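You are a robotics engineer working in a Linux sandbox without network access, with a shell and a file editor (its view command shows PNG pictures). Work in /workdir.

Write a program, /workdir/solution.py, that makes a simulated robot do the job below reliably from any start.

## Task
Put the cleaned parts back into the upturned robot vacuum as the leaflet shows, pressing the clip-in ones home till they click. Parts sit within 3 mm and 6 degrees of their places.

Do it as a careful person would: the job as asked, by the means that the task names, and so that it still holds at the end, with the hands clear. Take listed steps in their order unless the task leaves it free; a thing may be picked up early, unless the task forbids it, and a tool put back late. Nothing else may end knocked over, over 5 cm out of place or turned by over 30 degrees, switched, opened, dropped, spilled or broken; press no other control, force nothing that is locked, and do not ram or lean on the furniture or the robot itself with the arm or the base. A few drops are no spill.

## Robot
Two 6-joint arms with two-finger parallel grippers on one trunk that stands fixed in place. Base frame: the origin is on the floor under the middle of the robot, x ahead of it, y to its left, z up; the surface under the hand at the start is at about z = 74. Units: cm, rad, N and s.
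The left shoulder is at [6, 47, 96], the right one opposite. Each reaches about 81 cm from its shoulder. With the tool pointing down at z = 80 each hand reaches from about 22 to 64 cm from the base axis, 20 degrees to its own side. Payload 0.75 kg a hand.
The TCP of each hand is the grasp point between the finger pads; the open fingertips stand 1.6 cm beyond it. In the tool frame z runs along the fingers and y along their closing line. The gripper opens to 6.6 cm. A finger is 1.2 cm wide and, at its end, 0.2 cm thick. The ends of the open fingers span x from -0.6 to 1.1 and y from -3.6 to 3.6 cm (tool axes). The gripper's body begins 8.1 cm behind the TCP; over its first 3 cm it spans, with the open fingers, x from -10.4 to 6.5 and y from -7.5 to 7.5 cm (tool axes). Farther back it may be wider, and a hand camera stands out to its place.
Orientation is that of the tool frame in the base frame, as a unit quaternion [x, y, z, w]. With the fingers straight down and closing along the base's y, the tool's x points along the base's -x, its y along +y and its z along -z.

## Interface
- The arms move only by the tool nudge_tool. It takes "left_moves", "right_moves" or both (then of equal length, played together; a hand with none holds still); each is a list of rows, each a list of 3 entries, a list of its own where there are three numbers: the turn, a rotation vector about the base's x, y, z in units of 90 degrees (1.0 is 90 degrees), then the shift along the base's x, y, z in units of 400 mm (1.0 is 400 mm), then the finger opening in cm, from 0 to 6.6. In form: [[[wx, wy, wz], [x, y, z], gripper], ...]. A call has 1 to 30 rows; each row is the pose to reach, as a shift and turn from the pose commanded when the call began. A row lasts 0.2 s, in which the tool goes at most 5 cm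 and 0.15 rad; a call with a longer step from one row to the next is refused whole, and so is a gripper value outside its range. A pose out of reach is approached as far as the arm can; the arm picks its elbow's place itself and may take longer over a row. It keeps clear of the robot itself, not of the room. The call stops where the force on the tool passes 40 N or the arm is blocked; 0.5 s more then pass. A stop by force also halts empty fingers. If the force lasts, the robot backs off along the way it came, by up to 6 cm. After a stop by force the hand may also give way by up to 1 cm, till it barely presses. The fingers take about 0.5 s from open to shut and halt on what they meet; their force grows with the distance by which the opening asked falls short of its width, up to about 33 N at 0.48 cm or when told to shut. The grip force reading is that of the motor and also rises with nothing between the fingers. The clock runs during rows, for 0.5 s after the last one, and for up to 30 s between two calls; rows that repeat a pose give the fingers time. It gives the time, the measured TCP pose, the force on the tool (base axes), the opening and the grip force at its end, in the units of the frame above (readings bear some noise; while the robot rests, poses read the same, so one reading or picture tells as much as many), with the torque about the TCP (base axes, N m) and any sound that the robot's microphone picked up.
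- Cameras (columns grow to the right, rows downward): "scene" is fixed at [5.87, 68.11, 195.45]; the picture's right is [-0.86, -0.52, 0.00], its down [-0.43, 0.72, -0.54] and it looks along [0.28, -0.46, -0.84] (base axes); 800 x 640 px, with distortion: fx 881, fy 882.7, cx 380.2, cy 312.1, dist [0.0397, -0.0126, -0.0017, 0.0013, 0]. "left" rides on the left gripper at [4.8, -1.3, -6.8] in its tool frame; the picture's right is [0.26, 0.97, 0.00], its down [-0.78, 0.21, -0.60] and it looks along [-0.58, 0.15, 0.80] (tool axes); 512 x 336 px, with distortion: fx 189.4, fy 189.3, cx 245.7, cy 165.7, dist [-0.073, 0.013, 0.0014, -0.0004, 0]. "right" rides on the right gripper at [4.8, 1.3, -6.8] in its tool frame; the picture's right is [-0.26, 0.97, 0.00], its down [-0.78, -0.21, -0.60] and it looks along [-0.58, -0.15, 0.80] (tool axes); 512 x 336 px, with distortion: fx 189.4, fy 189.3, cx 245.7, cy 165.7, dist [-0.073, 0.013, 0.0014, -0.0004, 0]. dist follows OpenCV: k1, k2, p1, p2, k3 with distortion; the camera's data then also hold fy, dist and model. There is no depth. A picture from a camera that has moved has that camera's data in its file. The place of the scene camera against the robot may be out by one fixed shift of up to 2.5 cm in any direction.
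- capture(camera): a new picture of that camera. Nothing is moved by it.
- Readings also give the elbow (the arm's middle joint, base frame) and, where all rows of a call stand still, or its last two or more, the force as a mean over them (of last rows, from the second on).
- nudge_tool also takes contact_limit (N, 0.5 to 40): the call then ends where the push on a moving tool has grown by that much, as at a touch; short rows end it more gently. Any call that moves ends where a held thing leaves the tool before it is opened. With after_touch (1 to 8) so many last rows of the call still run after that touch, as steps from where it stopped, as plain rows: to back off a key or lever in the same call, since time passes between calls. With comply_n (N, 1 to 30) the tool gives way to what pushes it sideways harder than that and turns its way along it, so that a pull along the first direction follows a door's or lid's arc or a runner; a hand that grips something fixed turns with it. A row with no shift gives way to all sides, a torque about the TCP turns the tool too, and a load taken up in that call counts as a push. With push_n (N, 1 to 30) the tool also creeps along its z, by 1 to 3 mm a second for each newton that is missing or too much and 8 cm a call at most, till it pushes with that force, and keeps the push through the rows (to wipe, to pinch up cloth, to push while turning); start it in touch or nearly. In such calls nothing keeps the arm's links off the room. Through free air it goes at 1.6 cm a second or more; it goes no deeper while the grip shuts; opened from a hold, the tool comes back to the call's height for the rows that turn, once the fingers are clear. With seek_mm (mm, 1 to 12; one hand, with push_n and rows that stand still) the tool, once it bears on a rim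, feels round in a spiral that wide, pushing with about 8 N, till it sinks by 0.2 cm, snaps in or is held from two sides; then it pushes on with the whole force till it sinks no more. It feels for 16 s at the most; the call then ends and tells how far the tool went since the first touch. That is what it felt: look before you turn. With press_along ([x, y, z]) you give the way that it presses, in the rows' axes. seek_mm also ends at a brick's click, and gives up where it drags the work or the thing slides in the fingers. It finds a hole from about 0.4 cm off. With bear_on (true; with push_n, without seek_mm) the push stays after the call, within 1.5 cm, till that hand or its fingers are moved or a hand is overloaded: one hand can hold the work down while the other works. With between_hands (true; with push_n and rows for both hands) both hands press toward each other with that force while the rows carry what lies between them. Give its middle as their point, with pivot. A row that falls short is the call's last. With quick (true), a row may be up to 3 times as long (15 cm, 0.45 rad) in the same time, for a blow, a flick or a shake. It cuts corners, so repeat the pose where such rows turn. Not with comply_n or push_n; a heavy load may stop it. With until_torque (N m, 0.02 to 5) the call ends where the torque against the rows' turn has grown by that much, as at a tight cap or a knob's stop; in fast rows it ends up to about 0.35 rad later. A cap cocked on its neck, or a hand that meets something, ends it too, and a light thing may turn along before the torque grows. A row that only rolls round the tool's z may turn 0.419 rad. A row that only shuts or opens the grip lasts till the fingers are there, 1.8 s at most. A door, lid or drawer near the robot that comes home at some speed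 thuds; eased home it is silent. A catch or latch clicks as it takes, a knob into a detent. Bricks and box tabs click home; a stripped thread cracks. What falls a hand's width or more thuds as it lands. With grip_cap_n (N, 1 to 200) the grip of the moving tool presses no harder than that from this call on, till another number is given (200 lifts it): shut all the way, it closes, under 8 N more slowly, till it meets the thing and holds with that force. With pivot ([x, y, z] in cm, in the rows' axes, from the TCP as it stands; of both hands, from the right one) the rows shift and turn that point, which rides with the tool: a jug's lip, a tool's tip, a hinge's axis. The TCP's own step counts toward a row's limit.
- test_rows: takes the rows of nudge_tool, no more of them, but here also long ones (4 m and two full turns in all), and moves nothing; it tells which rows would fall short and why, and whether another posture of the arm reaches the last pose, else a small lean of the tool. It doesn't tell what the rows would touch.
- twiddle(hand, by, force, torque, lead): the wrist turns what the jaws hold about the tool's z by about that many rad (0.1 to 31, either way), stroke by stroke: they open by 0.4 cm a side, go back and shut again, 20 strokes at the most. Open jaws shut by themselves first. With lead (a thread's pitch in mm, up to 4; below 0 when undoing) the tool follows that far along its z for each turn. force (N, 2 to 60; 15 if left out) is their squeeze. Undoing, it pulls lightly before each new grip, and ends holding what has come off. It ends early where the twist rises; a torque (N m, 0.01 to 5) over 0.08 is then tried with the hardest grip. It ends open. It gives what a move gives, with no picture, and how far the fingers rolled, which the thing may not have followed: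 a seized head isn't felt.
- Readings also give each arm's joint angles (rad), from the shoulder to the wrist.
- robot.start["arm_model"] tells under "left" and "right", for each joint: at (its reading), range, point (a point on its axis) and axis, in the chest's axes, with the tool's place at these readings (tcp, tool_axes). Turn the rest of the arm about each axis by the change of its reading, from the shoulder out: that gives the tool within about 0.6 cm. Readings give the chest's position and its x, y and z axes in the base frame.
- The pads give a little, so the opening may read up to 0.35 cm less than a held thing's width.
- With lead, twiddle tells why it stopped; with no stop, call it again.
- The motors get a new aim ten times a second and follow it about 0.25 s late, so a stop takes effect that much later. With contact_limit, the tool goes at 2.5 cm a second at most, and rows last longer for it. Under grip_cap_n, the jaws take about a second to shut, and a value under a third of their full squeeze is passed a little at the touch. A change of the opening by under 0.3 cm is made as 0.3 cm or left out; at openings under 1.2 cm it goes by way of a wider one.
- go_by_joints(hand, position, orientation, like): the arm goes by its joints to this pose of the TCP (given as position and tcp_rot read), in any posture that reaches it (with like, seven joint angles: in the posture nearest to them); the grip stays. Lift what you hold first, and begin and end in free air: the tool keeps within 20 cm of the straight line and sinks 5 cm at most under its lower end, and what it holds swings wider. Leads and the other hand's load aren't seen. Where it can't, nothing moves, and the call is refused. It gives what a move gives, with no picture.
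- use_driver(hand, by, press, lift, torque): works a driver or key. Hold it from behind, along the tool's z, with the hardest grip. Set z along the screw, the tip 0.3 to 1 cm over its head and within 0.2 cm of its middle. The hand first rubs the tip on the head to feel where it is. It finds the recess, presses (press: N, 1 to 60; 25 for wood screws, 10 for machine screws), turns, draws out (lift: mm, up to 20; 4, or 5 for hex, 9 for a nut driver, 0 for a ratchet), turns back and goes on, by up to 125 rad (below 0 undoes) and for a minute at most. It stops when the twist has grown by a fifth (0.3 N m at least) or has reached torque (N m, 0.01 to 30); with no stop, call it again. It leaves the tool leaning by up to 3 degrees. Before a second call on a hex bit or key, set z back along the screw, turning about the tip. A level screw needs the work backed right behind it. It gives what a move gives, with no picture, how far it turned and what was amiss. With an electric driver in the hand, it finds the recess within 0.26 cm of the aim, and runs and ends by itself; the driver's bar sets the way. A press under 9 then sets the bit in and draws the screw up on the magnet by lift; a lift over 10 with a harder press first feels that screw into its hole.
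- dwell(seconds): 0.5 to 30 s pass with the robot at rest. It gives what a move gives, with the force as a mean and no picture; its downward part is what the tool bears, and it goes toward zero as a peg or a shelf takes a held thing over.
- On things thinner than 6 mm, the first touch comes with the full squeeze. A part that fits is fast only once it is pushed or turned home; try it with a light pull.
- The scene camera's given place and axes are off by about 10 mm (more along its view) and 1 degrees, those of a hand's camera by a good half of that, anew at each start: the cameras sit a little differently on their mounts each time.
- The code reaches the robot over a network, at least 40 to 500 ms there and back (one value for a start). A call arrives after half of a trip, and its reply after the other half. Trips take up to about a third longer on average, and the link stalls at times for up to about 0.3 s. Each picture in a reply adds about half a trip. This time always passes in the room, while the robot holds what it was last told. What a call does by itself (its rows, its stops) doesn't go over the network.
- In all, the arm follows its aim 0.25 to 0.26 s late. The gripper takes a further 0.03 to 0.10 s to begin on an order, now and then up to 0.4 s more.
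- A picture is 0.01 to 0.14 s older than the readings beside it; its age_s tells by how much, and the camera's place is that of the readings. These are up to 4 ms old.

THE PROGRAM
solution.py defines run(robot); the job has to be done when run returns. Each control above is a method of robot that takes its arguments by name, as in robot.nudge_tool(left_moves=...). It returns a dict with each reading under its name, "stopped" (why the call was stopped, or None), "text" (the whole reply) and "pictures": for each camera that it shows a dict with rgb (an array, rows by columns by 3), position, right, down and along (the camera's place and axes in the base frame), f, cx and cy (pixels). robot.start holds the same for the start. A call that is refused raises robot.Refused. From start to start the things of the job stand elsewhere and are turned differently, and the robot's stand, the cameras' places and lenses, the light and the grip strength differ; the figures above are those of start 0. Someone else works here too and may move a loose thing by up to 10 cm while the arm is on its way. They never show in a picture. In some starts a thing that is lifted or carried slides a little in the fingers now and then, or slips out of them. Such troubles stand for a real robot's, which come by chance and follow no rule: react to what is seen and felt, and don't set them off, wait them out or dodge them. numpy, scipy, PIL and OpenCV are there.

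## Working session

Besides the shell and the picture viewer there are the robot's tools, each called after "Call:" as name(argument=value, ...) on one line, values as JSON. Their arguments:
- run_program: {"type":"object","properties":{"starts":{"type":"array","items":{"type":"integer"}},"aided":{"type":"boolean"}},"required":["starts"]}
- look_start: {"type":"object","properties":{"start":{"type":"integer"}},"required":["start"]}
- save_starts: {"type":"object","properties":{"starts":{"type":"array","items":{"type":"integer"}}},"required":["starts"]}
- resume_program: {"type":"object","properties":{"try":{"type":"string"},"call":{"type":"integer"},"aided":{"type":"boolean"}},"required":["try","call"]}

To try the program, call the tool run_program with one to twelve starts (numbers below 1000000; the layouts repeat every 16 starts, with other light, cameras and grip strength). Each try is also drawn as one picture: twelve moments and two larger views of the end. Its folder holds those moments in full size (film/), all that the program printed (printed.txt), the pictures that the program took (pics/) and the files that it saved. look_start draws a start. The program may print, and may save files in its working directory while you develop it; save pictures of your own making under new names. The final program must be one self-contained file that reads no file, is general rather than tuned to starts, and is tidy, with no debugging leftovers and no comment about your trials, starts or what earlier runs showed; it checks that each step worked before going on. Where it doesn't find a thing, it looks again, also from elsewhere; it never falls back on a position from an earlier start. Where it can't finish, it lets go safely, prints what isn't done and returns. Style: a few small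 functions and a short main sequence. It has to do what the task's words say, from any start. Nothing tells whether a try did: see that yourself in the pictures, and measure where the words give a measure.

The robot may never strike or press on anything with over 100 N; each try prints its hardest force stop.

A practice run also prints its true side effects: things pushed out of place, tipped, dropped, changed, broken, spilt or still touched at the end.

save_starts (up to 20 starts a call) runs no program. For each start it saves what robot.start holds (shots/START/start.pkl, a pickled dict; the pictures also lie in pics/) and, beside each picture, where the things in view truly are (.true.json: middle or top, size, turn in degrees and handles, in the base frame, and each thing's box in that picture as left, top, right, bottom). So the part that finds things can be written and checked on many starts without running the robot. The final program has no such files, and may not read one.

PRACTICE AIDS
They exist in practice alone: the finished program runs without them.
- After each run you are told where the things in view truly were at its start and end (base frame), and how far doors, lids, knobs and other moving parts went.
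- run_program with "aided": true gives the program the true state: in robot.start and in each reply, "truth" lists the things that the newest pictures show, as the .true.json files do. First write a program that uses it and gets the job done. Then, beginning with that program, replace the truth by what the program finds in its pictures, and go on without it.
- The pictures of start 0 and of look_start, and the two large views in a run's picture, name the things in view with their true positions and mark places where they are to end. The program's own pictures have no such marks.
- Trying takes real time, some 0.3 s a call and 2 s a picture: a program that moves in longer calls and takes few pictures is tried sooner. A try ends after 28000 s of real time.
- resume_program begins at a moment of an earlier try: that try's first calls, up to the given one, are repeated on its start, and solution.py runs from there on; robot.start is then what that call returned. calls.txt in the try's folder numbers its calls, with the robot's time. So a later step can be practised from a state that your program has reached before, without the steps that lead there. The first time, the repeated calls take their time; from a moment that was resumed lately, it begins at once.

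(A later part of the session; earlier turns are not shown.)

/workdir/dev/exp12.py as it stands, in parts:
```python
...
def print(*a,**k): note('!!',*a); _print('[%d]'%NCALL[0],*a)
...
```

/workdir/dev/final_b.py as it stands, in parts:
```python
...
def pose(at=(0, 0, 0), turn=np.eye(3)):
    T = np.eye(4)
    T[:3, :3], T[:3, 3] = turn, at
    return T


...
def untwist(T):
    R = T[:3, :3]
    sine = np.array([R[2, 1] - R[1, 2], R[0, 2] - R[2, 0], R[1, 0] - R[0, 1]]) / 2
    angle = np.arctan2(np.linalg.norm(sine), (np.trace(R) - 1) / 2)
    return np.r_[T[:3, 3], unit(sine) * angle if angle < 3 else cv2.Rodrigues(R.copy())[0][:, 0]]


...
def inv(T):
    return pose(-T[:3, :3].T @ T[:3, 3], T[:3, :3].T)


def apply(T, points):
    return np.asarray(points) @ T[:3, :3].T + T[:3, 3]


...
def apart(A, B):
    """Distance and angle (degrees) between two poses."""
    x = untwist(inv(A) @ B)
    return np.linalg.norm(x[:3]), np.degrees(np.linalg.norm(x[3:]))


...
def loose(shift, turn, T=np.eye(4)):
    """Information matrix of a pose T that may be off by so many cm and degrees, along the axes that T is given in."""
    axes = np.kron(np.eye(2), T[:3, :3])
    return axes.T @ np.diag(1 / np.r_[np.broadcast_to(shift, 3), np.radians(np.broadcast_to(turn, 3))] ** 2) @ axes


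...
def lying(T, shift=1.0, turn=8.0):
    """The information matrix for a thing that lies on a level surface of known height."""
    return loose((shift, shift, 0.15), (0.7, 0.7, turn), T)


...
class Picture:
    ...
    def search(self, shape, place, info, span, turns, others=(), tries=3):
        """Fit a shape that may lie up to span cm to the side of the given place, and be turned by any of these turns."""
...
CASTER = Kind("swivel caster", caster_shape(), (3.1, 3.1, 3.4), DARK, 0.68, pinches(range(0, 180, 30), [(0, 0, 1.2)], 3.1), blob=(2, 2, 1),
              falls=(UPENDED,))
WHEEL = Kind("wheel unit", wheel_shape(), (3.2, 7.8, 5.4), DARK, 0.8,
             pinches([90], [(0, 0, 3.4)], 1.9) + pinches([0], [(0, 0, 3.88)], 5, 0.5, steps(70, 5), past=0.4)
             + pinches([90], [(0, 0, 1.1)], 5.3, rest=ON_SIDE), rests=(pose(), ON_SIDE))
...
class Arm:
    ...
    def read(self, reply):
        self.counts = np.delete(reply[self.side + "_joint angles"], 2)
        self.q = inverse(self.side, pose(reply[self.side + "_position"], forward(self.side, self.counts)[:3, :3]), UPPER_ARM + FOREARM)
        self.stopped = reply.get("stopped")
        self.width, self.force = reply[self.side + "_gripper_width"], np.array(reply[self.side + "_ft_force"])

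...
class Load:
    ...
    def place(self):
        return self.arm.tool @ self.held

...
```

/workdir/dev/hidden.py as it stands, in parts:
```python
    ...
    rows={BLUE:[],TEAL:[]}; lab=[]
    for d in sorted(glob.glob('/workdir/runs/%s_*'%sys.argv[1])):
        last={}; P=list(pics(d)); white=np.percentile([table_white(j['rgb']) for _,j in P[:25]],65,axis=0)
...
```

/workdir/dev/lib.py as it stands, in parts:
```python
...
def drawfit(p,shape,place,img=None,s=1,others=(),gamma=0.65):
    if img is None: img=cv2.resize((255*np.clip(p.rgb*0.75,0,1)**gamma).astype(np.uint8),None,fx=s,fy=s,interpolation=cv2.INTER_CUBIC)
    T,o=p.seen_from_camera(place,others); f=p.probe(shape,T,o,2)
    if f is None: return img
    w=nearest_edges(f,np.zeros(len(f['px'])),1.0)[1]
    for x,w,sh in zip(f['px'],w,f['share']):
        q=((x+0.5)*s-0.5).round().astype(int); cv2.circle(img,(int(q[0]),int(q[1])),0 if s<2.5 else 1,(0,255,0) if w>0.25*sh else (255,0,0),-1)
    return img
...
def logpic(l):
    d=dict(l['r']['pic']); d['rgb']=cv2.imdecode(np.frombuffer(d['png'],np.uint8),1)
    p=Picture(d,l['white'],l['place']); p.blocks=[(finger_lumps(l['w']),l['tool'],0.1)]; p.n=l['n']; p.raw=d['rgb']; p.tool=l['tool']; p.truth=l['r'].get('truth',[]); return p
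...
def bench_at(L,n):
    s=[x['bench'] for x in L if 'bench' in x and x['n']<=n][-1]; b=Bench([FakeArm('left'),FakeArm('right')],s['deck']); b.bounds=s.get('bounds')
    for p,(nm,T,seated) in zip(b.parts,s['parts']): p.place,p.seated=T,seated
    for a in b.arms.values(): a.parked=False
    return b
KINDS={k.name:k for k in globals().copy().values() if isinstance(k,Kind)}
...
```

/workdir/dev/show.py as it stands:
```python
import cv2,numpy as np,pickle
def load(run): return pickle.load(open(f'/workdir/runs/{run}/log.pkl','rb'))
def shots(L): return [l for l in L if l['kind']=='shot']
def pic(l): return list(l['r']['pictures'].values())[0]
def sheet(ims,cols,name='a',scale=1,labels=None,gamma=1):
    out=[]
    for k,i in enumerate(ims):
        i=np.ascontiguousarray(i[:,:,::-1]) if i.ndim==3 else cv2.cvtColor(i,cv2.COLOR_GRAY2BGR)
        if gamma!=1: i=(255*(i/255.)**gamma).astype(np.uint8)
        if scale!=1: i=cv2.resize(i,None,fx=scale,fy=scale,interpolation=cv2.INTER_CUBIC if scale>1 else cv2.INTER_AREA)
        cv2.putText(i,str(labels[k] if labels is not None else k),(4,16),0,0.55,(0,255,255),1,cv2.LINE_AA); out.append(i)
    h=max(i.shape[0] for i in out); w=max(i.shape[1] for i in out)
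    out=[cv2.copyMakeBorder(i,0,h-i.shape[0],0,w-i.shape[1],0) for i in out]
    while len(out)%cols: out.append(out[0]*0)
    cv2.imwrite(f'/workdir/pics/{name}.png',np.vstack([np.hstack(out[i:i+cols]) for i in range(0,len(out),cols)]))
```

```bash
cd /workdir; for s in 148 149; do echo == $s; n=$(grep -n "choose_route.*wheel" runs/030_start$s/trace.txt | head -1 | cut -d: -f1); tail -n +$n runs/030_start$s/trace.txt | cut -c1-190 | head -50; done
```

```text
== 148
[816] choose_route n0 wheel unit left w5.0 tilt -35/55 turn None from [38. 19.] to [45. -0.]
[825] approach n6 [-0.06 -0.02 0.14] rot [-0.1 -0.1 0. ]
[835] lower n10 above -0.09 off [-0.01 0.02] rot [ 0.2 0.4 -0.7] F [-4.4 0.9 2.1]
[838] check n0 q0.85 w4.78 held [-0.05 -0.01 -0.01] [-0.6 0.0 -0.1]
[841] check n0 q0.84 w4.78 held [-0.05 -0.01 -0.01] [-0.6 0.0 -0.1]
[847] approach n6 [-0.05 -0.09 0.09] rot [ 0.6 0.2 -0.3]
[854] lower n7 above 0.25 off [ 0.08 -0.16] rot [-0.3 -0.8 -0.3] F [0.6 0.5 3. ]
[857] choose_route n0 wheel unit right w1.9 tilt 20/20 turn 0 from [45. -0.] to [ 49. -21.]
[862] find_again n0 NOT FOUND
[865] take_stock n0 missing ['side brush']
[868] choose_route n0 wheel unit right w1.9 tilt 15/15 turn 180 from [45. -0.] to [ 49. -21.]
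[872] find_again n0 NOT FOUND
[875] take_stock n0 missing ['side brush']
[878] choose_route n0 wheel unit right w1.9 tilt 15/15 turn 180 from [45. -0.] to [ 49. -21.]
[882] find_again n0 NOT FOUND
[885] take_stock n0 missing ['side brush']
[888] choose_route n0 wheel unit right w1.9 tilt 16/15 turn 0 from [45. -0.] to [ 49. -21.]
[892] find_again n0 NOT FOUND
[895] take_stock n0 missing ['side brush']
[898] choose_route n0 wheel unit right w1.9 tilt 16/15 turn 180 from [45. -0.] to [ 49. -21.]
[902] find_again n0 NOT FOUND
[905] take_stock n0 missing ['side brush']
[908] choose_route n0 wheel unit right w1.9 tilt 19/20 turn 0 from [45. -0.] to [ 49. -21.]
[912] find_again n0 NOT FOUND
[915] take_stock n0 missing ['side brush']
[918] choose_route n0 wheel unit right w1.9 tilt 15/15 turn 180 from [45. -0.] to [ 49. -21.]
[922] find_again n0 NOT FOUND
[925] take_stock n0 missing ['side brush']
[928] choose_route n0 wheel unit right w1.9 tilt 20/20 turn 180 from [45. -0.] to [ 49. -21.]
[932] find_again n0 NOT FOUND
[935] take_stock n0 missing ['side brush']
[938] choose_route n0 wheel unit right w1.9 tilt 15/15 turn 180 from [45. -0.] to [ 49. -21.]
[942] find_again n0 NOT FOUND
[945] take_stock n0 missing ['side brush']
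[948] choose_route n0 wheel unit right w1.9 tilt 15/15 turn 0 from [45. -0.] to [ 49. -21.]
[952] find_again n0 NOT FOUND
[955] take_stock n0 missing ['side brush']
[958] choose_route n0 wheel unit right w1.9 tilt 15/15 turn 180 from [45. -0.] to [ 49. -21.]
[962] find_again n0 NOT FOUND
[965] take_stock n0 missing ['side brush']
[968] choose_route n0 wheel unit right w1.9 tilt 15/15 turn 180 from [45. -0.] to [ 49. -21.]
[972] find_again n0 NOT FOUND
[975] take_stock n0 missing ['side brush']
[978] choose_route n0 wheel unit right w1.9 tilt 15/15 turn 0 from [45. -0.] to [ 49. -21.]
[982] find_again n0 NOT FOUND
[985] take_stock n0 missing ['side brush']
[988] choose_route n0 wheel unit right w1.9 tilt 20/20 turn 180 from [45. -0.] to [ 49. -21.]
[992] find_again n0 NOT FOUND
[995] take_stock n0 missing ['side brush']
[998] choose_route n0 wheel unit right w1.9 tilt 20/20 turn 180 from [45. -0.] to [ 49. -21.]
== 149
[796] choose_route n0 wheel unit left w5.3 tilt 0/0 turn None from [53. 36.] to [43. 42.]
[805] approach n6 [-0.17 0.06 -0.1 ] rot [-0.1 0.1 0.1]
[813] lower n8 above -0.01 off [ 0.03 -0.04] rot [-0. 0.5 0.2] F [-7. 1.4 1.9]
[816] check n0 q0.93 w5.27 held [0.01 0.0 -0.02] [0.6 -0.3 0.1]
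[819] check n0 q1.03 w5.27 held [0.01 0.0 -0.02] [0.6 -0.3 0.1]
[826] approach n7 [ 0.06 -0.01 0.04] rot [-0.1 0.6 -0.2]
[831] lower n5 above 0.21 off [ 0.22 -0.05] rot [-0.3 -0.4 -0.2] F [ 4.7 -1.1 2.9]
[836] choose_route n0 wheel unit left w5.0 tilt 50/-40 turn None from [44. 42.] to [40. 5.]
[845] approach n6 [-0.07 0.01 0.04] rot [-0.6 -0.9 -0.3]
[853] lower n8 above 0.01 off [-0.03 -0. ] rot [-0.2 -0.5 -0.5] F [-3.9 3.5 2.1]
[856] check n0 q1.05 w4.75 held [-0.01 0.02 0.0] [0.4 -0.1 0.1]
[859] check n0 q0.96 w4.75 held [-0.01 0.02 0.0] [0.4 -0.1 0.1]
[866] approach n7 [-0.04 -0.02 -0.01] rot [ 0.3 0.4 -0.1]
[872] lower n6 above 0.18 off [ 0.06 -0. ] rot [ 0. -0.1 -0.3] F [ 2.5 -2.7 0. ]
[875] choose_route n0 wheel unit right w1.9 tilt 20/20 turn 0 from [40. 5.] to [ 46. -15.]
[880] find_again n0 NOT FOUND
[884] choose_route n0 wheel unit right w1.9 tilt 20/20 turn 180 from [40. 5.] to [ 46. -15.]
[888] find_again n0 NOT FOUND
[892] choose_route n0 wheel unit right w1.9 tilt 21/20 turn 180 from [40. 5.] to [ 46. -15.]
[896] find_again n0 NOT FOUND
[900] choose_route n0 wheel unit right w1.9 tilt 20/20 turn 180 from [40. 5.] to [ 46. -15.]
[904] find_again n0 NOT FOUND
[908] choose_route n0 wheel unit right w1.9 tilt 20/20 turn 180 from [40. 5.] to [ 46. -15.]
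[912] find_again n0 NOT FOUND
[916] choose_route n0 wheel unit right w1.9 tilt 20/20 turn 180 from [40. 5.] to [ 46. -15.]
[920] find_again n0 NOT FOUND
[924] choose_route n0 wheel unit right w1.9 tilt 20/20 turn 180 from [40. 5.] to [ 46. -15.]
[928] find_again n0 NOT FOUND
[932] choose_route n0 wheel unit right w1.9 tilt 20/20 turn 180 from [40. 5.] to [ 46. -15.]
[936] find_again n0 NOT FOUND
[940] choose_route n0 wheel unit right w1.9 tilt 20/20 turn 180 from [40. 5.] to [ 46. -15.]
[944] find_again n0 NOT FOUND
[948] choose_route n0 wheel unit right w1.9 tilt 20/20 turn 180 from [40. 5.] to [ 46. -15.]
[952] find_again n0 NOT FOUND
[956] choose_route n0 wheel unit right w1.9 tilt 20/20 turn 180 from [40. 5.] to [ 46. -15.]
[960] find_again n0 NOT FOUND
[964] choose_route n0 wheel unit right w1.9 tilt 20/20 turn 180 from [40. 5.] to [ 46. -15.]
[968] find_again n0 NOT FOUND
[972] choose_route n0 wheel unit right w1.9 tilt 20/20 turn 180 from [40. 5.] to [ 46. -15.]
[976] find_again n0 NOT FOUND
[980] choose_route n0 wheel unit right w1.9 tilt 20/20 turn 180 from [40. 5.] to [ 46. -15.]
[984] find_again n0 NOT FOUND
[988] choose_route n0 wheel unit right w1.9 tilt 20/20 turn 180 from [40. 5.] to [ 46. -15.]
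[992] find_again n0 NOT FOUND
[996] choose_route n0 wheel unit right w1.9 tilt 20/20 turn 180 from [40. 5.] to [ 46. -15.]
[1000] find_again n0 NOT FOUND
[1004] choose_route n0 wheel unit right w1.9 tilt 20/20 turn 180 from [40. 5.] to [ 46. -15.]
[1008] find_again n0 NOT FOUND
[1012] choose_route n0 wheel unit right w1.9 tilt 20/20 turn 180 from [40. 5.] to [ 46. -15.]
[1016] find_again n0 NOT FOUND
```

```bash
cd /workdir/dev; cat > /tmp/o.py <<'E'
from lib import *
ims=[];lab=[]
for run,n0,ns in (('030_start148',857,(862,872,882)),('030_start149',875,(880,888,896))):
    L=load(run)
    for n in ns:
        b=bench_at(L,n); l=[x for x in L if x['n']==n][0]; p=logpic(l)
        part=[q for q in b.parts if q.kind is WHEEL and q.place is not None and q.place[2,3]>79][0]
        hiders=b.casing+b.hiders(p,part)
        T0=part.place
        on_deck=np.abs(apply(inv(b.deck)@T0,WHEEL.corners[::2])[:,2]).max()
        info=loose((0.3,0.3,0.06),(0.3,0.3,3),T0) if on_deck<.3 else loose(.3,3)
        f=p.search(WHEEL.shape,T0,info,.9,(-5,0,5),hiders,6)
        print(run,n,'deck',on_deck,'q',f.quality/WHEEL.usual,f.amount,untwist(inv(T0)@f.place),T0[:3,3])
        ims.append(drawfit(p,WHEEL.shape,f.place,s=1.25,others=hiders)); lab.append('%d q%.2f'%(n,f.quality/WHEEL.usual))
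sheet(ims,3,'a',labels=lab)
E
PYTHONPATH=.:$PYTHONPATH python3 /tmp/o.py
```

```text
030_start148 862 deck 3.277122771390639e-15 q 0.5267814378921433 88.83544579431293 [ 0.047 -0.19   0.062  0.     0.001 -0.005] [45.357 -0.101 80.999]
030_start148 872 deck 0.05455929504611162 q 0.49300588674221757 92.70585628170747 [ 0.049  0.025  0.059 -0.     0.001  0.001] [45.378 -0.252 80.964]
030_start148 882 deck 0.026417798730382944 q 0.5212322845419319 91.6184498992838 [ 0.019 -0.041  0.058 -0.    -0.002  0.005] [45.372 -0.299 81.019]
030_start149 880 deck 1.734001521386721e-14 q 0.44961263190391276 94.57147194643859 [ 0.082  0.059  0.016  0.001  0.001 -0.008] [39.949  4.779 81.111]
030_start149 888 deck 0.12510676920993835 q 0.4570752262339349 94.27117597064995 [ 0.026  0.012  0.038 -0.    -0.003  0.007] [40.024  4.835 81.   ]
030_start149 896 deck 0.17595065332970028 q 0.5389807248706171 94.67473057020446 [ 0.017 -0.016  0.054 -0.001 -0.001  0.004] [40.018  4.854 80.984]
```

View /workdir/pics/a.png

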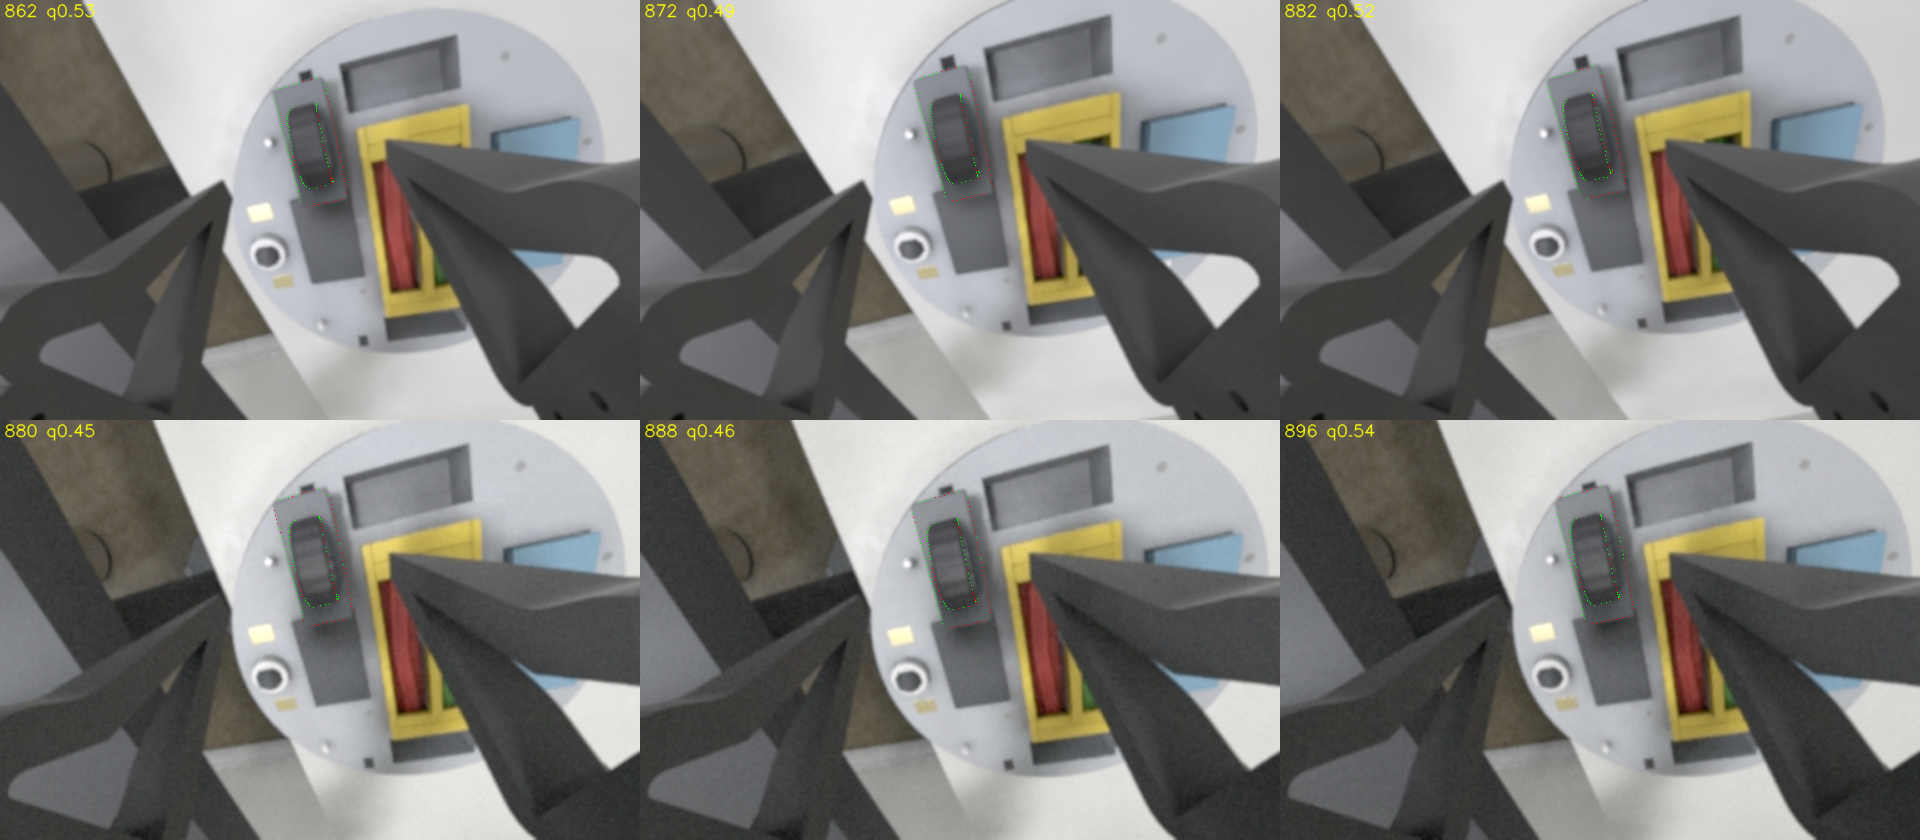

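```bash
cd /workdir/dev; ls ../runs/*/log.pkl | cut -d/ -f3 | tr '\n' ' '; cat > margins.py <<'E'
# margins.py RUNGLOB : quality of the close looks before each pick
from lib import *
import re,collections
out=[]
for d in sorted(sum((glob.glob('/workdir/runs/%s'%g) for g in sys.argv[1:]),[])):
    run=d.split('/')[-1]; L=load(run); T=open(d+'/trace.txt').read().split('\n')
    routes=[(int(t[1:t.index(']')]),t) for t in T if ' choose_route ' in t and 'NONE' not in t]
    seen=collections.Counter()
    for n0,t in routes:
        l=next((x for x in L if x['n']>n0 and x['call']=='capture'),None)
        if l is None or not l.get('fits') or l['fits'][0][0]=='deck' or l['n'] in seen: continue
        seen[l['n']]=1; nm,F=l['fits'][0]
        if F is None or nm not in t: continue
        seen[nm]+=1
        if seen[nm]>7: continue
        b=bench_at(L,n0); p=logpic(l); kind=KINDS[nm]
        part=min((q for q in b.parts if q.kind is kind and q.place is not None),key=lambda q:np.linalg.norm((q.place-F)[:3,3])); T0=part.place
        hiders=b.casing+b.hiders(p,part)
        on_deck=np.abs(apply(inv(b.deck)@T0,kind.corners[::2])[:,2]).max()<.3
        info=lying(T0) if part.on_table else loose((0.3,0.3,0.06),(0.3,0.3,3),T0) if on_deck else loose(.3,3)
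        turns=range(-90,90,10) if kind is CASTER and T0[2,2]>.99 else (-5,0,5)
        f=p.search(kind.shape,T0,info,.9,turns,hiders,6)
        # the same look where nothing lies
        g=max((p.search(kind.shape,pose(s)@T0,info,.9,turns[:3],hiders,3) for s in (np.array(s)*(kind.size[0]/2+2.5) for s in [T0[:3,1]*[1,1,0],-T0[:3,1]*[1,1,0]])),key=lambda f:f.quality)
        out.append((nm+(' (deck)' if not part.on_table else ''),run,l['n'],f.quality/kind.usual,*apart(T0,f.place),g.quality/kind.usual))
pickle.dump(out,open('/tmp/margins.pkl','wb'))
for nm in sorted({o[0] for o in out}):
    O=sorted((o for o in out if o[0]==nm),key=lambda o:o[3]); q=np.array([o[3] for o in O]); g=np.array([o[6] for o in O])
    print('%-24s n%3d med %.2f  off-target med %.2f max %.2f | lowest'%(nm,len(O),np.median(q),np.median(g),g.max()),['%s@%d q%.2f d%.1f'%(o[1][-3:],o[2],o[3],o[4]) for o in O[:5]])
E
time python3 margins.py '030_*'
```

```text
003_start0 004_start8 005_start1 005_start6 006_start0 007_start1 008_start1 009_start1 010_start1 010_start3 011_start1 012_start1 012_start3 013_start1 013_start3 014_start0 014_start1 014_start3 014_start8 015_start0 015_start12 015_start15 015_start2 015_start4 015_start5 015_start9 016_start1 016_start3 016_start4 016_start6 016_start7 016_start8 017_start10 017_start13 017_start17 017_start23 017_start24 017_start4 018_start101 018_start107 018_start108 018_start110 018_start111 018_start114 019_start101 020_start100 020_start102 020_start103 020_start104 020_start105 020_start109 023_start0 023_start1 023_start13 023_start2 023_start3 023_start8 024_start0 024_start1 024_start10 024_start12 024_start5 024_start7 025_start1 025_start10 025_start12 025_start2 025_start5 025_start7 026_start12 026_start2 026_start3 027_start2 027_start3 028_start12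 028_start2 030_start141 030_start142 030_start143 030_start144 030_start145 030_start146 030_start147 030_start148 030_start149 030_start150 030_start151 030_start153 battery cover            n 15 med 1.13  off-target med 0.05 max 0.56 | lowest ['149@175 q0.44 d1.7', '144@145 q1.09 d0.0', '147@153 q1.10 d0.1', '146@153 q1.11 d0.0', '153@191 q1.12 d0.0']
battery pack             n 15 med 1.12  off-target med 0.08 max 0.23 | lowest ['144@98 q1.04 d0.2', '150@121 q1.07 d0.1', '151@100 q1.07 d0.2', '153@135 q1.07 d0.1', '153@98 q1.08 d0.2']
cassette lid             n 13 med 0.98  off-target med 0.00 max 0.00 | lowest ['148@692 q0.76 d0.2', '142@711 q0.90 d0.3', '141@699 q0.93 d0.1', '151@602 q0.96 d0.3', '146@739 q0.96 d0.1']
dust cassette            n 20 med 1.15  off-target med 0.12 max 0.34 | lowest ['149@458 q0.96 d0.5', '147@439 q0.99 d0.4', '143@450 q1.00 d0.2', '148@462 q1.01 d0.3', '142@460 q1.06 d0.4']
foam filter              n 14 med 1.11  off-target med 0.08 max 0.15 | lowest ['145@507 q0.96 d0.2', '143@521 q1.00 d0.2', '145@466 q1.03 d0.4', '144@531 q1.07 d0.1', '146@604 q1.09 d0.2']
green roller             n 15 med 0.98  off-target med 0.08 max 0.46 | lowest ['148@244 q0.08 d1.6', '143@220 q0.91 d0.4', '147@206 q0.92 d0.0', '149@237 q0.93 d0.0', '144@200 q0.94 d0.2']
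pleated filter           n 13 med 1.26  off-target med 0.44 max 0.49 | lowest ['146@653 q1.17 d0.2', '148@635 q1.18 d0.3', '146@688 q1.21 d0.2', '143@589 q1.22 d0.5', '141@646 q1.25 d0.3']
red roller               n 15 med 1.05  off-target med 0.05 max 0.20 | lowest ['147@295 q0.96 d0.0', '141@403 q0.99 d0.1', '149@323 q0.99 d0.1', '142@281 q1.01 d0.2', '150@289 q1.02 d0.0']
roller guard             n 14 med 1.01  off-target med 0.01 max 0.40 | lowest ['147@356 q0.15 d1.9', '150@354 q0.31 d2.0', '149@374 q0.91 d0.1', '148@366 q0.91 d0.1', '143@353 q0.95 d0.2']
side brush               n 22 med 1.09  off-target med 0.14 max 0.49 | lowest ['147@1114 q0.94 d0.3', '151@1033 q1.04 d0.2', '147@1072 q1.05 d0.1', '141@1114 q1.05 d0.1', '145@977 q1.06 d0.1']
swivel caster            n 12 med 0.95  off-target med 0.13 max 0.78 | lowest ['151@734 q0.75 d0.3', '143@723 q0.76 d0.2', '144@698 q0.87 d0.1', '145@685 q0.87 d0.2', '149@728 q0.93 d0.2']
wheel unit               n 39 med 1.01  off-target med 0.28 max 0.65 | lowest ['141@836 q0.60 d0.1', '147@969 q0.72 d0.1', '144@757 q0.72 d0.1', '151@912 q0.79 d0.1', '151@808 q0.88 d0.2']
wheel unit (deck)        n 25 med 0.65  off-target med 0.42 max 0.61 | lowest ['149@912 q0.44 d0.1', '149@880 q0.45 d0.1', '149@888 q0.46 d0.0', '148@892 q0.46 d0.1', '149@904 q0.47 d0.1']
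real	0m31.965s
user	0m31.702s
sys	0m0.408s
```

```bash
cd /workdir; ls src dev; wc -l src/*.py; cat src/j_handle.py
```

```text
dev:
an1.py
an2.py
att.py
ba.py
base0.py
body.pkl
body1.py
build.sh
calib_logs.py
cas.py
closeup.py
crops.py
deckdet.py
depth.py
det.py
det2.py
e1.py
ed.py
ends.py
ends_029.txt
episodes.pkl
episodes.py
exp1.py
exp10.py
exp11.py
exp12.py
exp2.py
exp3.py
exp4.py
exp5.py
exp6.py
exp7.py
exp8.py
exp9.py
feas.py
feasf.py
final_a.py
final_b.py
fing.pkl
fitarm.py
fitfing.py
fitfing2.py
fitfing3.py
fitparts.py
fitvac.py
frames.pkl
helds.py
hidden.py
hooks.py
hts.py
inj.py
judge.py
lab.py
layouts.py
lib.py
margins.py
names.py
obl.py
pr.sh
q.py
rank.py
rank2.py
recog.py
replay.py
resid.py
seq.py
shots.py
show.py
slides.py
sm.sh
st1.py
st2.py
st3.py
stand2.pkl
sv1.py
sv2.py
sv3.py
sv4.py
sv5.py
sv6.py
svall.py
t1.py
t2.py
t_slip.py
tones.py
trace.py
v0.py
vac.pkl

src:
a_geometry.py
b_vision.py
c_robot_model.py
d_deck.py
f_calibrate.py
g_plan.py
h_arm.py
i_find.py
j_handle.py
k_main.py
   98 src/a_geometry.py
  284 src/b_vision.py
   89 src/c_robot_model.py
  219 src/d_deck.py
  103 src/f_calibrate.py
   98 src/g_plan.py
  218 src/h_arm.py
  326 src/i_find.py
  270 src/j_handle.py
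  218 src/k_main.py
 1923 total


# ---------------------------------------------------------------- handling a part

PADS = pose((0.3, 0, 1.2))      # where the fingers pinch, in the tool's frame


class Load:
    """A part in a hand: its pose in the tool's frame."""

    def __init__(self, arm, part, grasp):
        self.arm, self.part, self.grasp, self.origin = arm, part, grasp, part.place
        off = untwist(inv(arm.tool) @ part.place @ grasp.tool)
        self.held = twist(off * [1, 0, 1, 1, 1, 1]) @ inv(grasp.tool)
        self.shape = part.kind.shape
        if part.kind is FOAM:
            self.shape = slab(*np.where(np.abs(self.held[1, :2]) > 0.7, arm.width + 0.05, FOAM.size[:2]) / 2, FOAM.size[2], 0.08, DARK)
        self.quality, arm.least_width = 0.0, 0.5 * grasp.width - 0.07
        part.lose()

    @property
    def place(self):
        return self.arm.tool @ self.held

    @property
    def points(self):
        return apply(self.held, lattice(*[(-0.5, 0.5)] * 2, (0, 1)) * self.part.kind.size)

    @property
    def tipped(self):
        return apart(self.held @ self.grasp.tool, pose())[1] > 11

    def tool_for(self, place):
        return place @ inv(self.held)

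    def fit(self, picture, hiders, shift, turn, slip=pose()):
        held = slip @ inv(PADS) @ self.held
        return picture.fit(self.shape, self.arm.tool @ PADS @ held, hinged(shift, turn, held), hiders, (6, 4, 3, 2))

    def check(self, picture, hiders=(), margin=0.05):
        """Refit the part in the hand. It is taken as slid or tipped between the pads only if that fits much better, and about as well."""
        usual, first, down = self.part.kind.usual, not self.quality, -self.arm.tool[2, :3] * [1, 0, 1]
        best = still = self.fit(picture, hiders, *(((0.1, 0.03, 0.12), (0.6, 1.2, 0.6)) if first else (0.015, 0.15)))

        def merit(fit):
            return fit.quality if fit is still else fit.quality - margin * usual - max(self.quality - fit.quality, 0)

        for tip in (0, -9, 9, -18, 18):
            slips = [pose(shift) @ spin(Y, tip) for shift in (0 * down, 0.55 * down, tip / 40 * X, -tip / 40 * X)[:4 if tip else 2]]
            best = max([best, *(self.fit(picture, hiders, (0.25, 0.005, 0.25), (0.05, 5, 0.05), slip) for slip in slips)], key=merit)
            if best.quality > 0.8 * usual:
                break
        if best.quality > 0.45 * usual and (first or best is not still):
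            self.held, self.quality = inv(self.arm.tool) @ best.place, self.quality or min(best.quality, 0.9 * usual)
        return best


def find_again(bench, picture, part):
    """Refit a part in a close picture. False if it isn't about where it was."""
    kind, hiders = part.kind, bench.casing + bench.hiders(picture, part)
    on_deck = np.abs(apply(inv(bench.deck) @ part.place, kind.corners[::2])[:, 2]).max() < 0.3
    info = lying(part.place) if part.on_table else loose((0.3, 0.3, 0.06), (0.3, 0.3, 3), part.place) if on_deck else loose(0.3, 3)
    turns = range(-90, 90, 10) if kind is CASTER and part.place[2, 2] > 0.99 else (-5, 0, 5)
    fit = picture.search(kind.shape, part.place, info, 0.9, turns, hiders, 6)
    if fit.quality > 0.55 * kind.usual:
        part.place = fit.place
    return fit.quality > 0.55 * kind.usual


def find_deck_again(bench, picture, step):
    """Refit the vacuum, which may slide on the table, and the cassette if the step is about that."""
    held = [(bench.load.shape, bench.load.place, 0.1)] if bench.load else []
    hiders = held + [(shape, T, 0.25 * (shape is not WHEEL.shape)) for shape, T, _ in bench.hiders(picture)]
    level = pose((*bench.deck[:2, 3], TABLE + DECK_HEIGHT)) @ spin(Z, heading(bench.deck))
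    fit = picture.fit(DECK, level, loose((0.2, 0.2, 0.1), (0.3, 0.3, 0.5)), hiders, (8, 5, 3, 2))
    for span, poor, gain in ((3, 0.6, 0.08), (6, 0.45, 0.25)):
        other = picture.search(DECK, level, lying(level), span, steps(3 * span, 3), hiders) if fit.quality < poor else fit
        fit = other if other.quality > fit.quality + gain else fit
    if fit.quality > 0.45 and fit.amount > 30:
        for part in bench.parts:
            if part.seated:
                part.place = fit.place @ inv(bench.deck) @ part.place
        bench.deck = fit.place
    if step.within:
        holder = bench.holder(step)
        info = loose((0.05, 0.05, 0.05), (0.2, 0.2, 0.4))
        holder.place = picture.fit(holder.kind.shape, holder.place, info, bench.casing + bench.hiders(picture, holder) + held, (4, 3, 2)).place
    return fit


def pick(bench, side, part, grasp):
    """Take a part into the hand. False if it no longer lies as the grasp was planned for."""
    arm, planned = bench.use(side), part.place
    arm.opening = WIDE
    arm.travel(raised(planned @ grasp.tool, 3.5 + part.kind.size[2] / 2))
    if not find_again(bench, arm.look(), part):
        part.lose()
        return False
    bench.bed(part)
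    if apart(planned, part.place)[0] > 1.2 or apart(planned, part.place)[1] > 8:
        return False
    goal, arm.opening = part.place @ grasp.tool, grasp.opening
    tips = finger_points(grasp.opening)[:8]
    over = apply(part.place, part.kind.corners)[:, 2].max() - apply(goal, tips)[:, 2].min()
    arm.approach(raised(goal, np.clip(over, 0, 2.5) + 0.3), tips, 0.22)
    if arm.lower(goal) > (0.65 if part.kind is CASSETTE else 0.3):
        raise Trouble(f"the fingers met something above the {part.kind.name}")
    arm.grip(0, 7, grip_cap_n=12 if part.kind is FOAM else 200)
    bench.handled.add(part.kind)
    if part.kind in PLATES and arm.width > grasp.width - 1.6 and (arm.width < grasp.width - 0.6) != (part.place[2, 2] < 0):
        part.place = part.place @ part.kind.falls[0].rest
        arm.grip(WIDE)
        arm.slide(raised(arm.tool, 3), 1.0)
        return False
    bench.load = Load(arm, part, grasp)
    arm.slide(raised(arm.tool, 3))
    picture = arm.look()
    bench.load.check(picture, bench.hiders(picture))
    return True


def let_go(bench, way=Z):
    """Open the fingers and draw them off that way. The part stays where it is."""
    load, arm, bench.load = bench.load, bench.load.arm, None
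    load.part.place, arm.least_width = load.place, None
    arm.grip(load.grasp.release, 4)
    arm.slide(pose(2 * way) @ arm.tool, 1.0)
    arm.opening = WIDE
    arm.slide(pose(2.5 * way) @ arm.tool)


def put_down(bench, place):
    """Set the part down. If it has tipped in the fingers, it is set on its edge and left to settle."""
    load, arm = bench.load, bench.load.arm

    def tool_at(height):
        level = load.tool_for(place)
        tool = place @ load.grasp.tool if load.tipped else level
        return raised(tool, height + apply(level, load.points)[:, 2].min() - apply(tool, load.points)[:, 2].min())

    arm.travel(tool_at(3), load.points)
    load.check(arm.look())
    arm.approach(tool_at(0.5), load.points, 0.3)
    if arm.lower(tool_at(-0.2), load.held[:3, 3]) > 1.2 and place is not load.origin:
        raise Trouble(f"something is in the way of the {load.part.kind.name}")
    topples = all(rest[2, :3] @ place[2, :3] < 0.9 for rest in (load.origin, *load.part.kind.rests))
    back = -arm.tool[:3, 2] * [1, 1, abs(arm.tool[2, 1]) < 0.5]     # a finger that lies on top goes off level, and so draws it over
    let_go(bench, unit(back) if topples else Z)
    load.part.place = place
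    if topples:
        load.part.lose()


def insert(bench, step, turn):
    """Lower the part into its bay and let go. If it lands on the rim, lift it, look and aim anew."""
    load, arm, underside = bench.load, bench.load.arm, step.kind.corners[::2]

    def tool_at(height, aside=np.zeros(3)):
        return load.tool_for(pose(height * Z + aside) @ bench.seat(step) @ spin(Z, turn))

    def look(margin):
        picture = arm.look()
        load.check(picture, [(step.walls, bench.seat(step), 0.0)] + bench.hiders(picture), margin)
        find_deck_again(bench, picture, step)

    arm.travel(tool_at(step.rim + 2.5), load.points)
    for attempt in range(4):
        look(0.05)
        if load.tipped:
            raise Trouble(f"the {step.kind.name} has tipped in the fingers")
        aside = 0.03 * attempt * RANDOM.normal(size=3) * [1, 1, 0]
        arm.approach(tool_at(step.rim + 0.3, aside), apply(load.held, underside), 0.075)
        tips = apply(inv(load.held), finger_points(arm.width)[:8])[:, 2].min()
        release = max(step.release, min(step.rim + 0.1 - tips, step.rim - 0.25))
        arm.lower(tool_at(release, aside), load.held[:3, 3])
        look(0.17)
        if apply(inv(bench.seat(step)) @ load.place, underside)[:, 2].max() < max((release + step.rim) / 2 + 0.04, step.rim - 0.6):
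            return let_go(bench)
        arm.slide(raised(arm.tool, 2.7), 1.0)
    raise Trouble(f"the {step.kind.name} does not go into its place")


def touch_pose(bench, point, part=None):
    """The arm and the pose with which shut fingers best press down on a point."""
    choices, obstacles = [], bench.obstacles(part)[int(HULL.room(apply(inv(bench.deck), point)) < 0):]
    tip = lattice((-0.16, 0.82), (-0.19, 0.19), [TIP])
    for side in SHOULDER:
        way = point - SHOULDER[side]
        for pitch, turn in [(pitch, turn) for pitch in np.arange(0, 56, 3) for turn in (0, 90, -90)]:
            T = spin(Z, np.degrees(np.arctan2(way[1], way[0]))) @ spin(Y, -pitch) @ DOWN @ spin(Z, turn)
            corners = apply(T, tip)
            T = pose(point - corners[corners[:, 2] < corners[:, 2].min() + 0.1].mean(0)) @ T
            if part and part.kind is FOAM:          # it lies deep, so keep away from the wall that the fingers lean toward
                T = pose(3 * T[:3, 2] * [1, 1, 0]) @ T
            cost = strain(side, T) + (pitch / 25) ** 2 + 0.5 * bench.arms[side].parked
            if part and part.kind is CASSETTE:      # across its thin dividing wall
                cost -= 8 * abs(T[:3, 0] @ part.place[:3, 0])
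            choices.append((cost + crowding(raised(T, 0.3)[None], [0], obstacles)[0], side, T))
    cost, side, T = min(choices, key=lambda choice: choice[0])
    if not np.isfinite(cost):
        raise Trouble("no fingertip reaches the place to press")
    return side, T


def touch(bench, point, part, clear, depth=0.8):
    """Bring shut fingers down on a point from so high. Gives the arm, the fingertip and how high it found the point."""
    side, goal = touch_pose(bench, point, part)
    arm, tip = bench.use(side), apply(inv(goal), point)
    arm.opening = 0
    arm.travel(raised(goal, clear))
    arm.approach(raised(goal, 0.6), [tip], 0.12)
    return arm, tip, arm.lower(raised(goal, -depth), tip) - depth


def press(bench, step, part):
    """Feel how high a part lies at its bay, and press it home. Tells whether it is there."""
    part.place, force = bench.seat(step, part.place), 0
    arm, tip, height = touch(bench, part.top, part, step.rim + 2)
    most = (34 if step.clips else 14 * (height > 0.3)) * (-0.6 < height < max(0.5, step.rim - 0.8))
    while not bench.clicked and force < 1.6 * most and np.linalg.norm(arm.force) < most:
        force = force + 3.5 if arm.lean(-3.5 * Z) else np.inf
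    height = min(height, (apply(arm.tool, tip) - part.top)[2])
    if 0 < force < np.inf:
        arm.lean(force * Z)
    arm.slide(raised(arm.tool, 2.5 + max(0, step.rim - part.kind.size[2])), 1.0)
    if height < -0.6 and not force:
        part.lose()
        raise Trouble(f"the {part.kind.name} is not in its bay")
    return bench.clicked if step.clips else height < 0.35


def stroke(arm, shifts):
    """Move a fingertip that bears lightly on a part through these shifts, and lift it off."""
    arm.send([pose(shift) @ forward(arm.side, arm.aim) for shift in shifts], push_n=5, press_along=[0, 0, -1])
    arm.slide(raised(arm.tool, 5), 1.0)


def drag(bench, part, by):
    """Draw a part over the table with a fingertip on its top, as far as the wrist allows."""
    arm, _, _ = touch(bench, part.top, part, 3)
    by = by * next((share for share in (1, 0.8, 0.6, 0.4) if np.isfinite(strain(arm.side, pose(share * by) @ arm.tool))), 0.3)
    stroke(arm, np.linspace(0 * by, by, 2 + 2 * int(np.linalg.norm(by))))
    part.place = pose(by) @ part.place
    part.lose()


def rub(bench, step, part):
    """Work a part that can't be gripped toward its bay and round about there, so that it drops in."""
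    way = (bench.seat(step) - part.place)[:3, 3] * [1, 1, 0]
    by = unit(way) * min(np.linalg.norm(way), 3)
    arm, _, _ = touch(bench, part.top, part, 3)
    stroke(arm, [by * min(1, k / 6) + min(k / 8, 1.1, (19 - k) / 2) * spin(Z, 45 * k)[:3, 0] for k in range(20)])
    part.place, part.at_bay = pose(by) @ part.place, np.linalg.norm(way) < 3
    if not part.at_bay:
        part.lose()


def pull_vacuum(bench, step):
    """Hook a fingertip into the right wheel's bay, and draw the vacuum a little way toward that arm."""
    arm, tip, _ = touch(bench, apply(bench.deck, (11.2, -1.5, -1.5)), None, 4, 0)
    way = unit((SHOULDER[arm.side] - apply(arm.tool, tip)) * [1, 1, 0])
    find_deck_again(bench, arm.look(), step)
    before = (bench.home, bench.deck)
    for _ in range(14):
        if any(apart(place, bench.deck)[0] > 2.8 or apart(place, bench.deck)[1] > 15 for place in before):
            break
        arm.shift(0.8 * way, 2)
        find_deck_again(bench, arm.look(), step)
    arm.shift(-1.5 * way, 2)
    arm.slide(raised(arm.tool, 4.5), 1.0)
```

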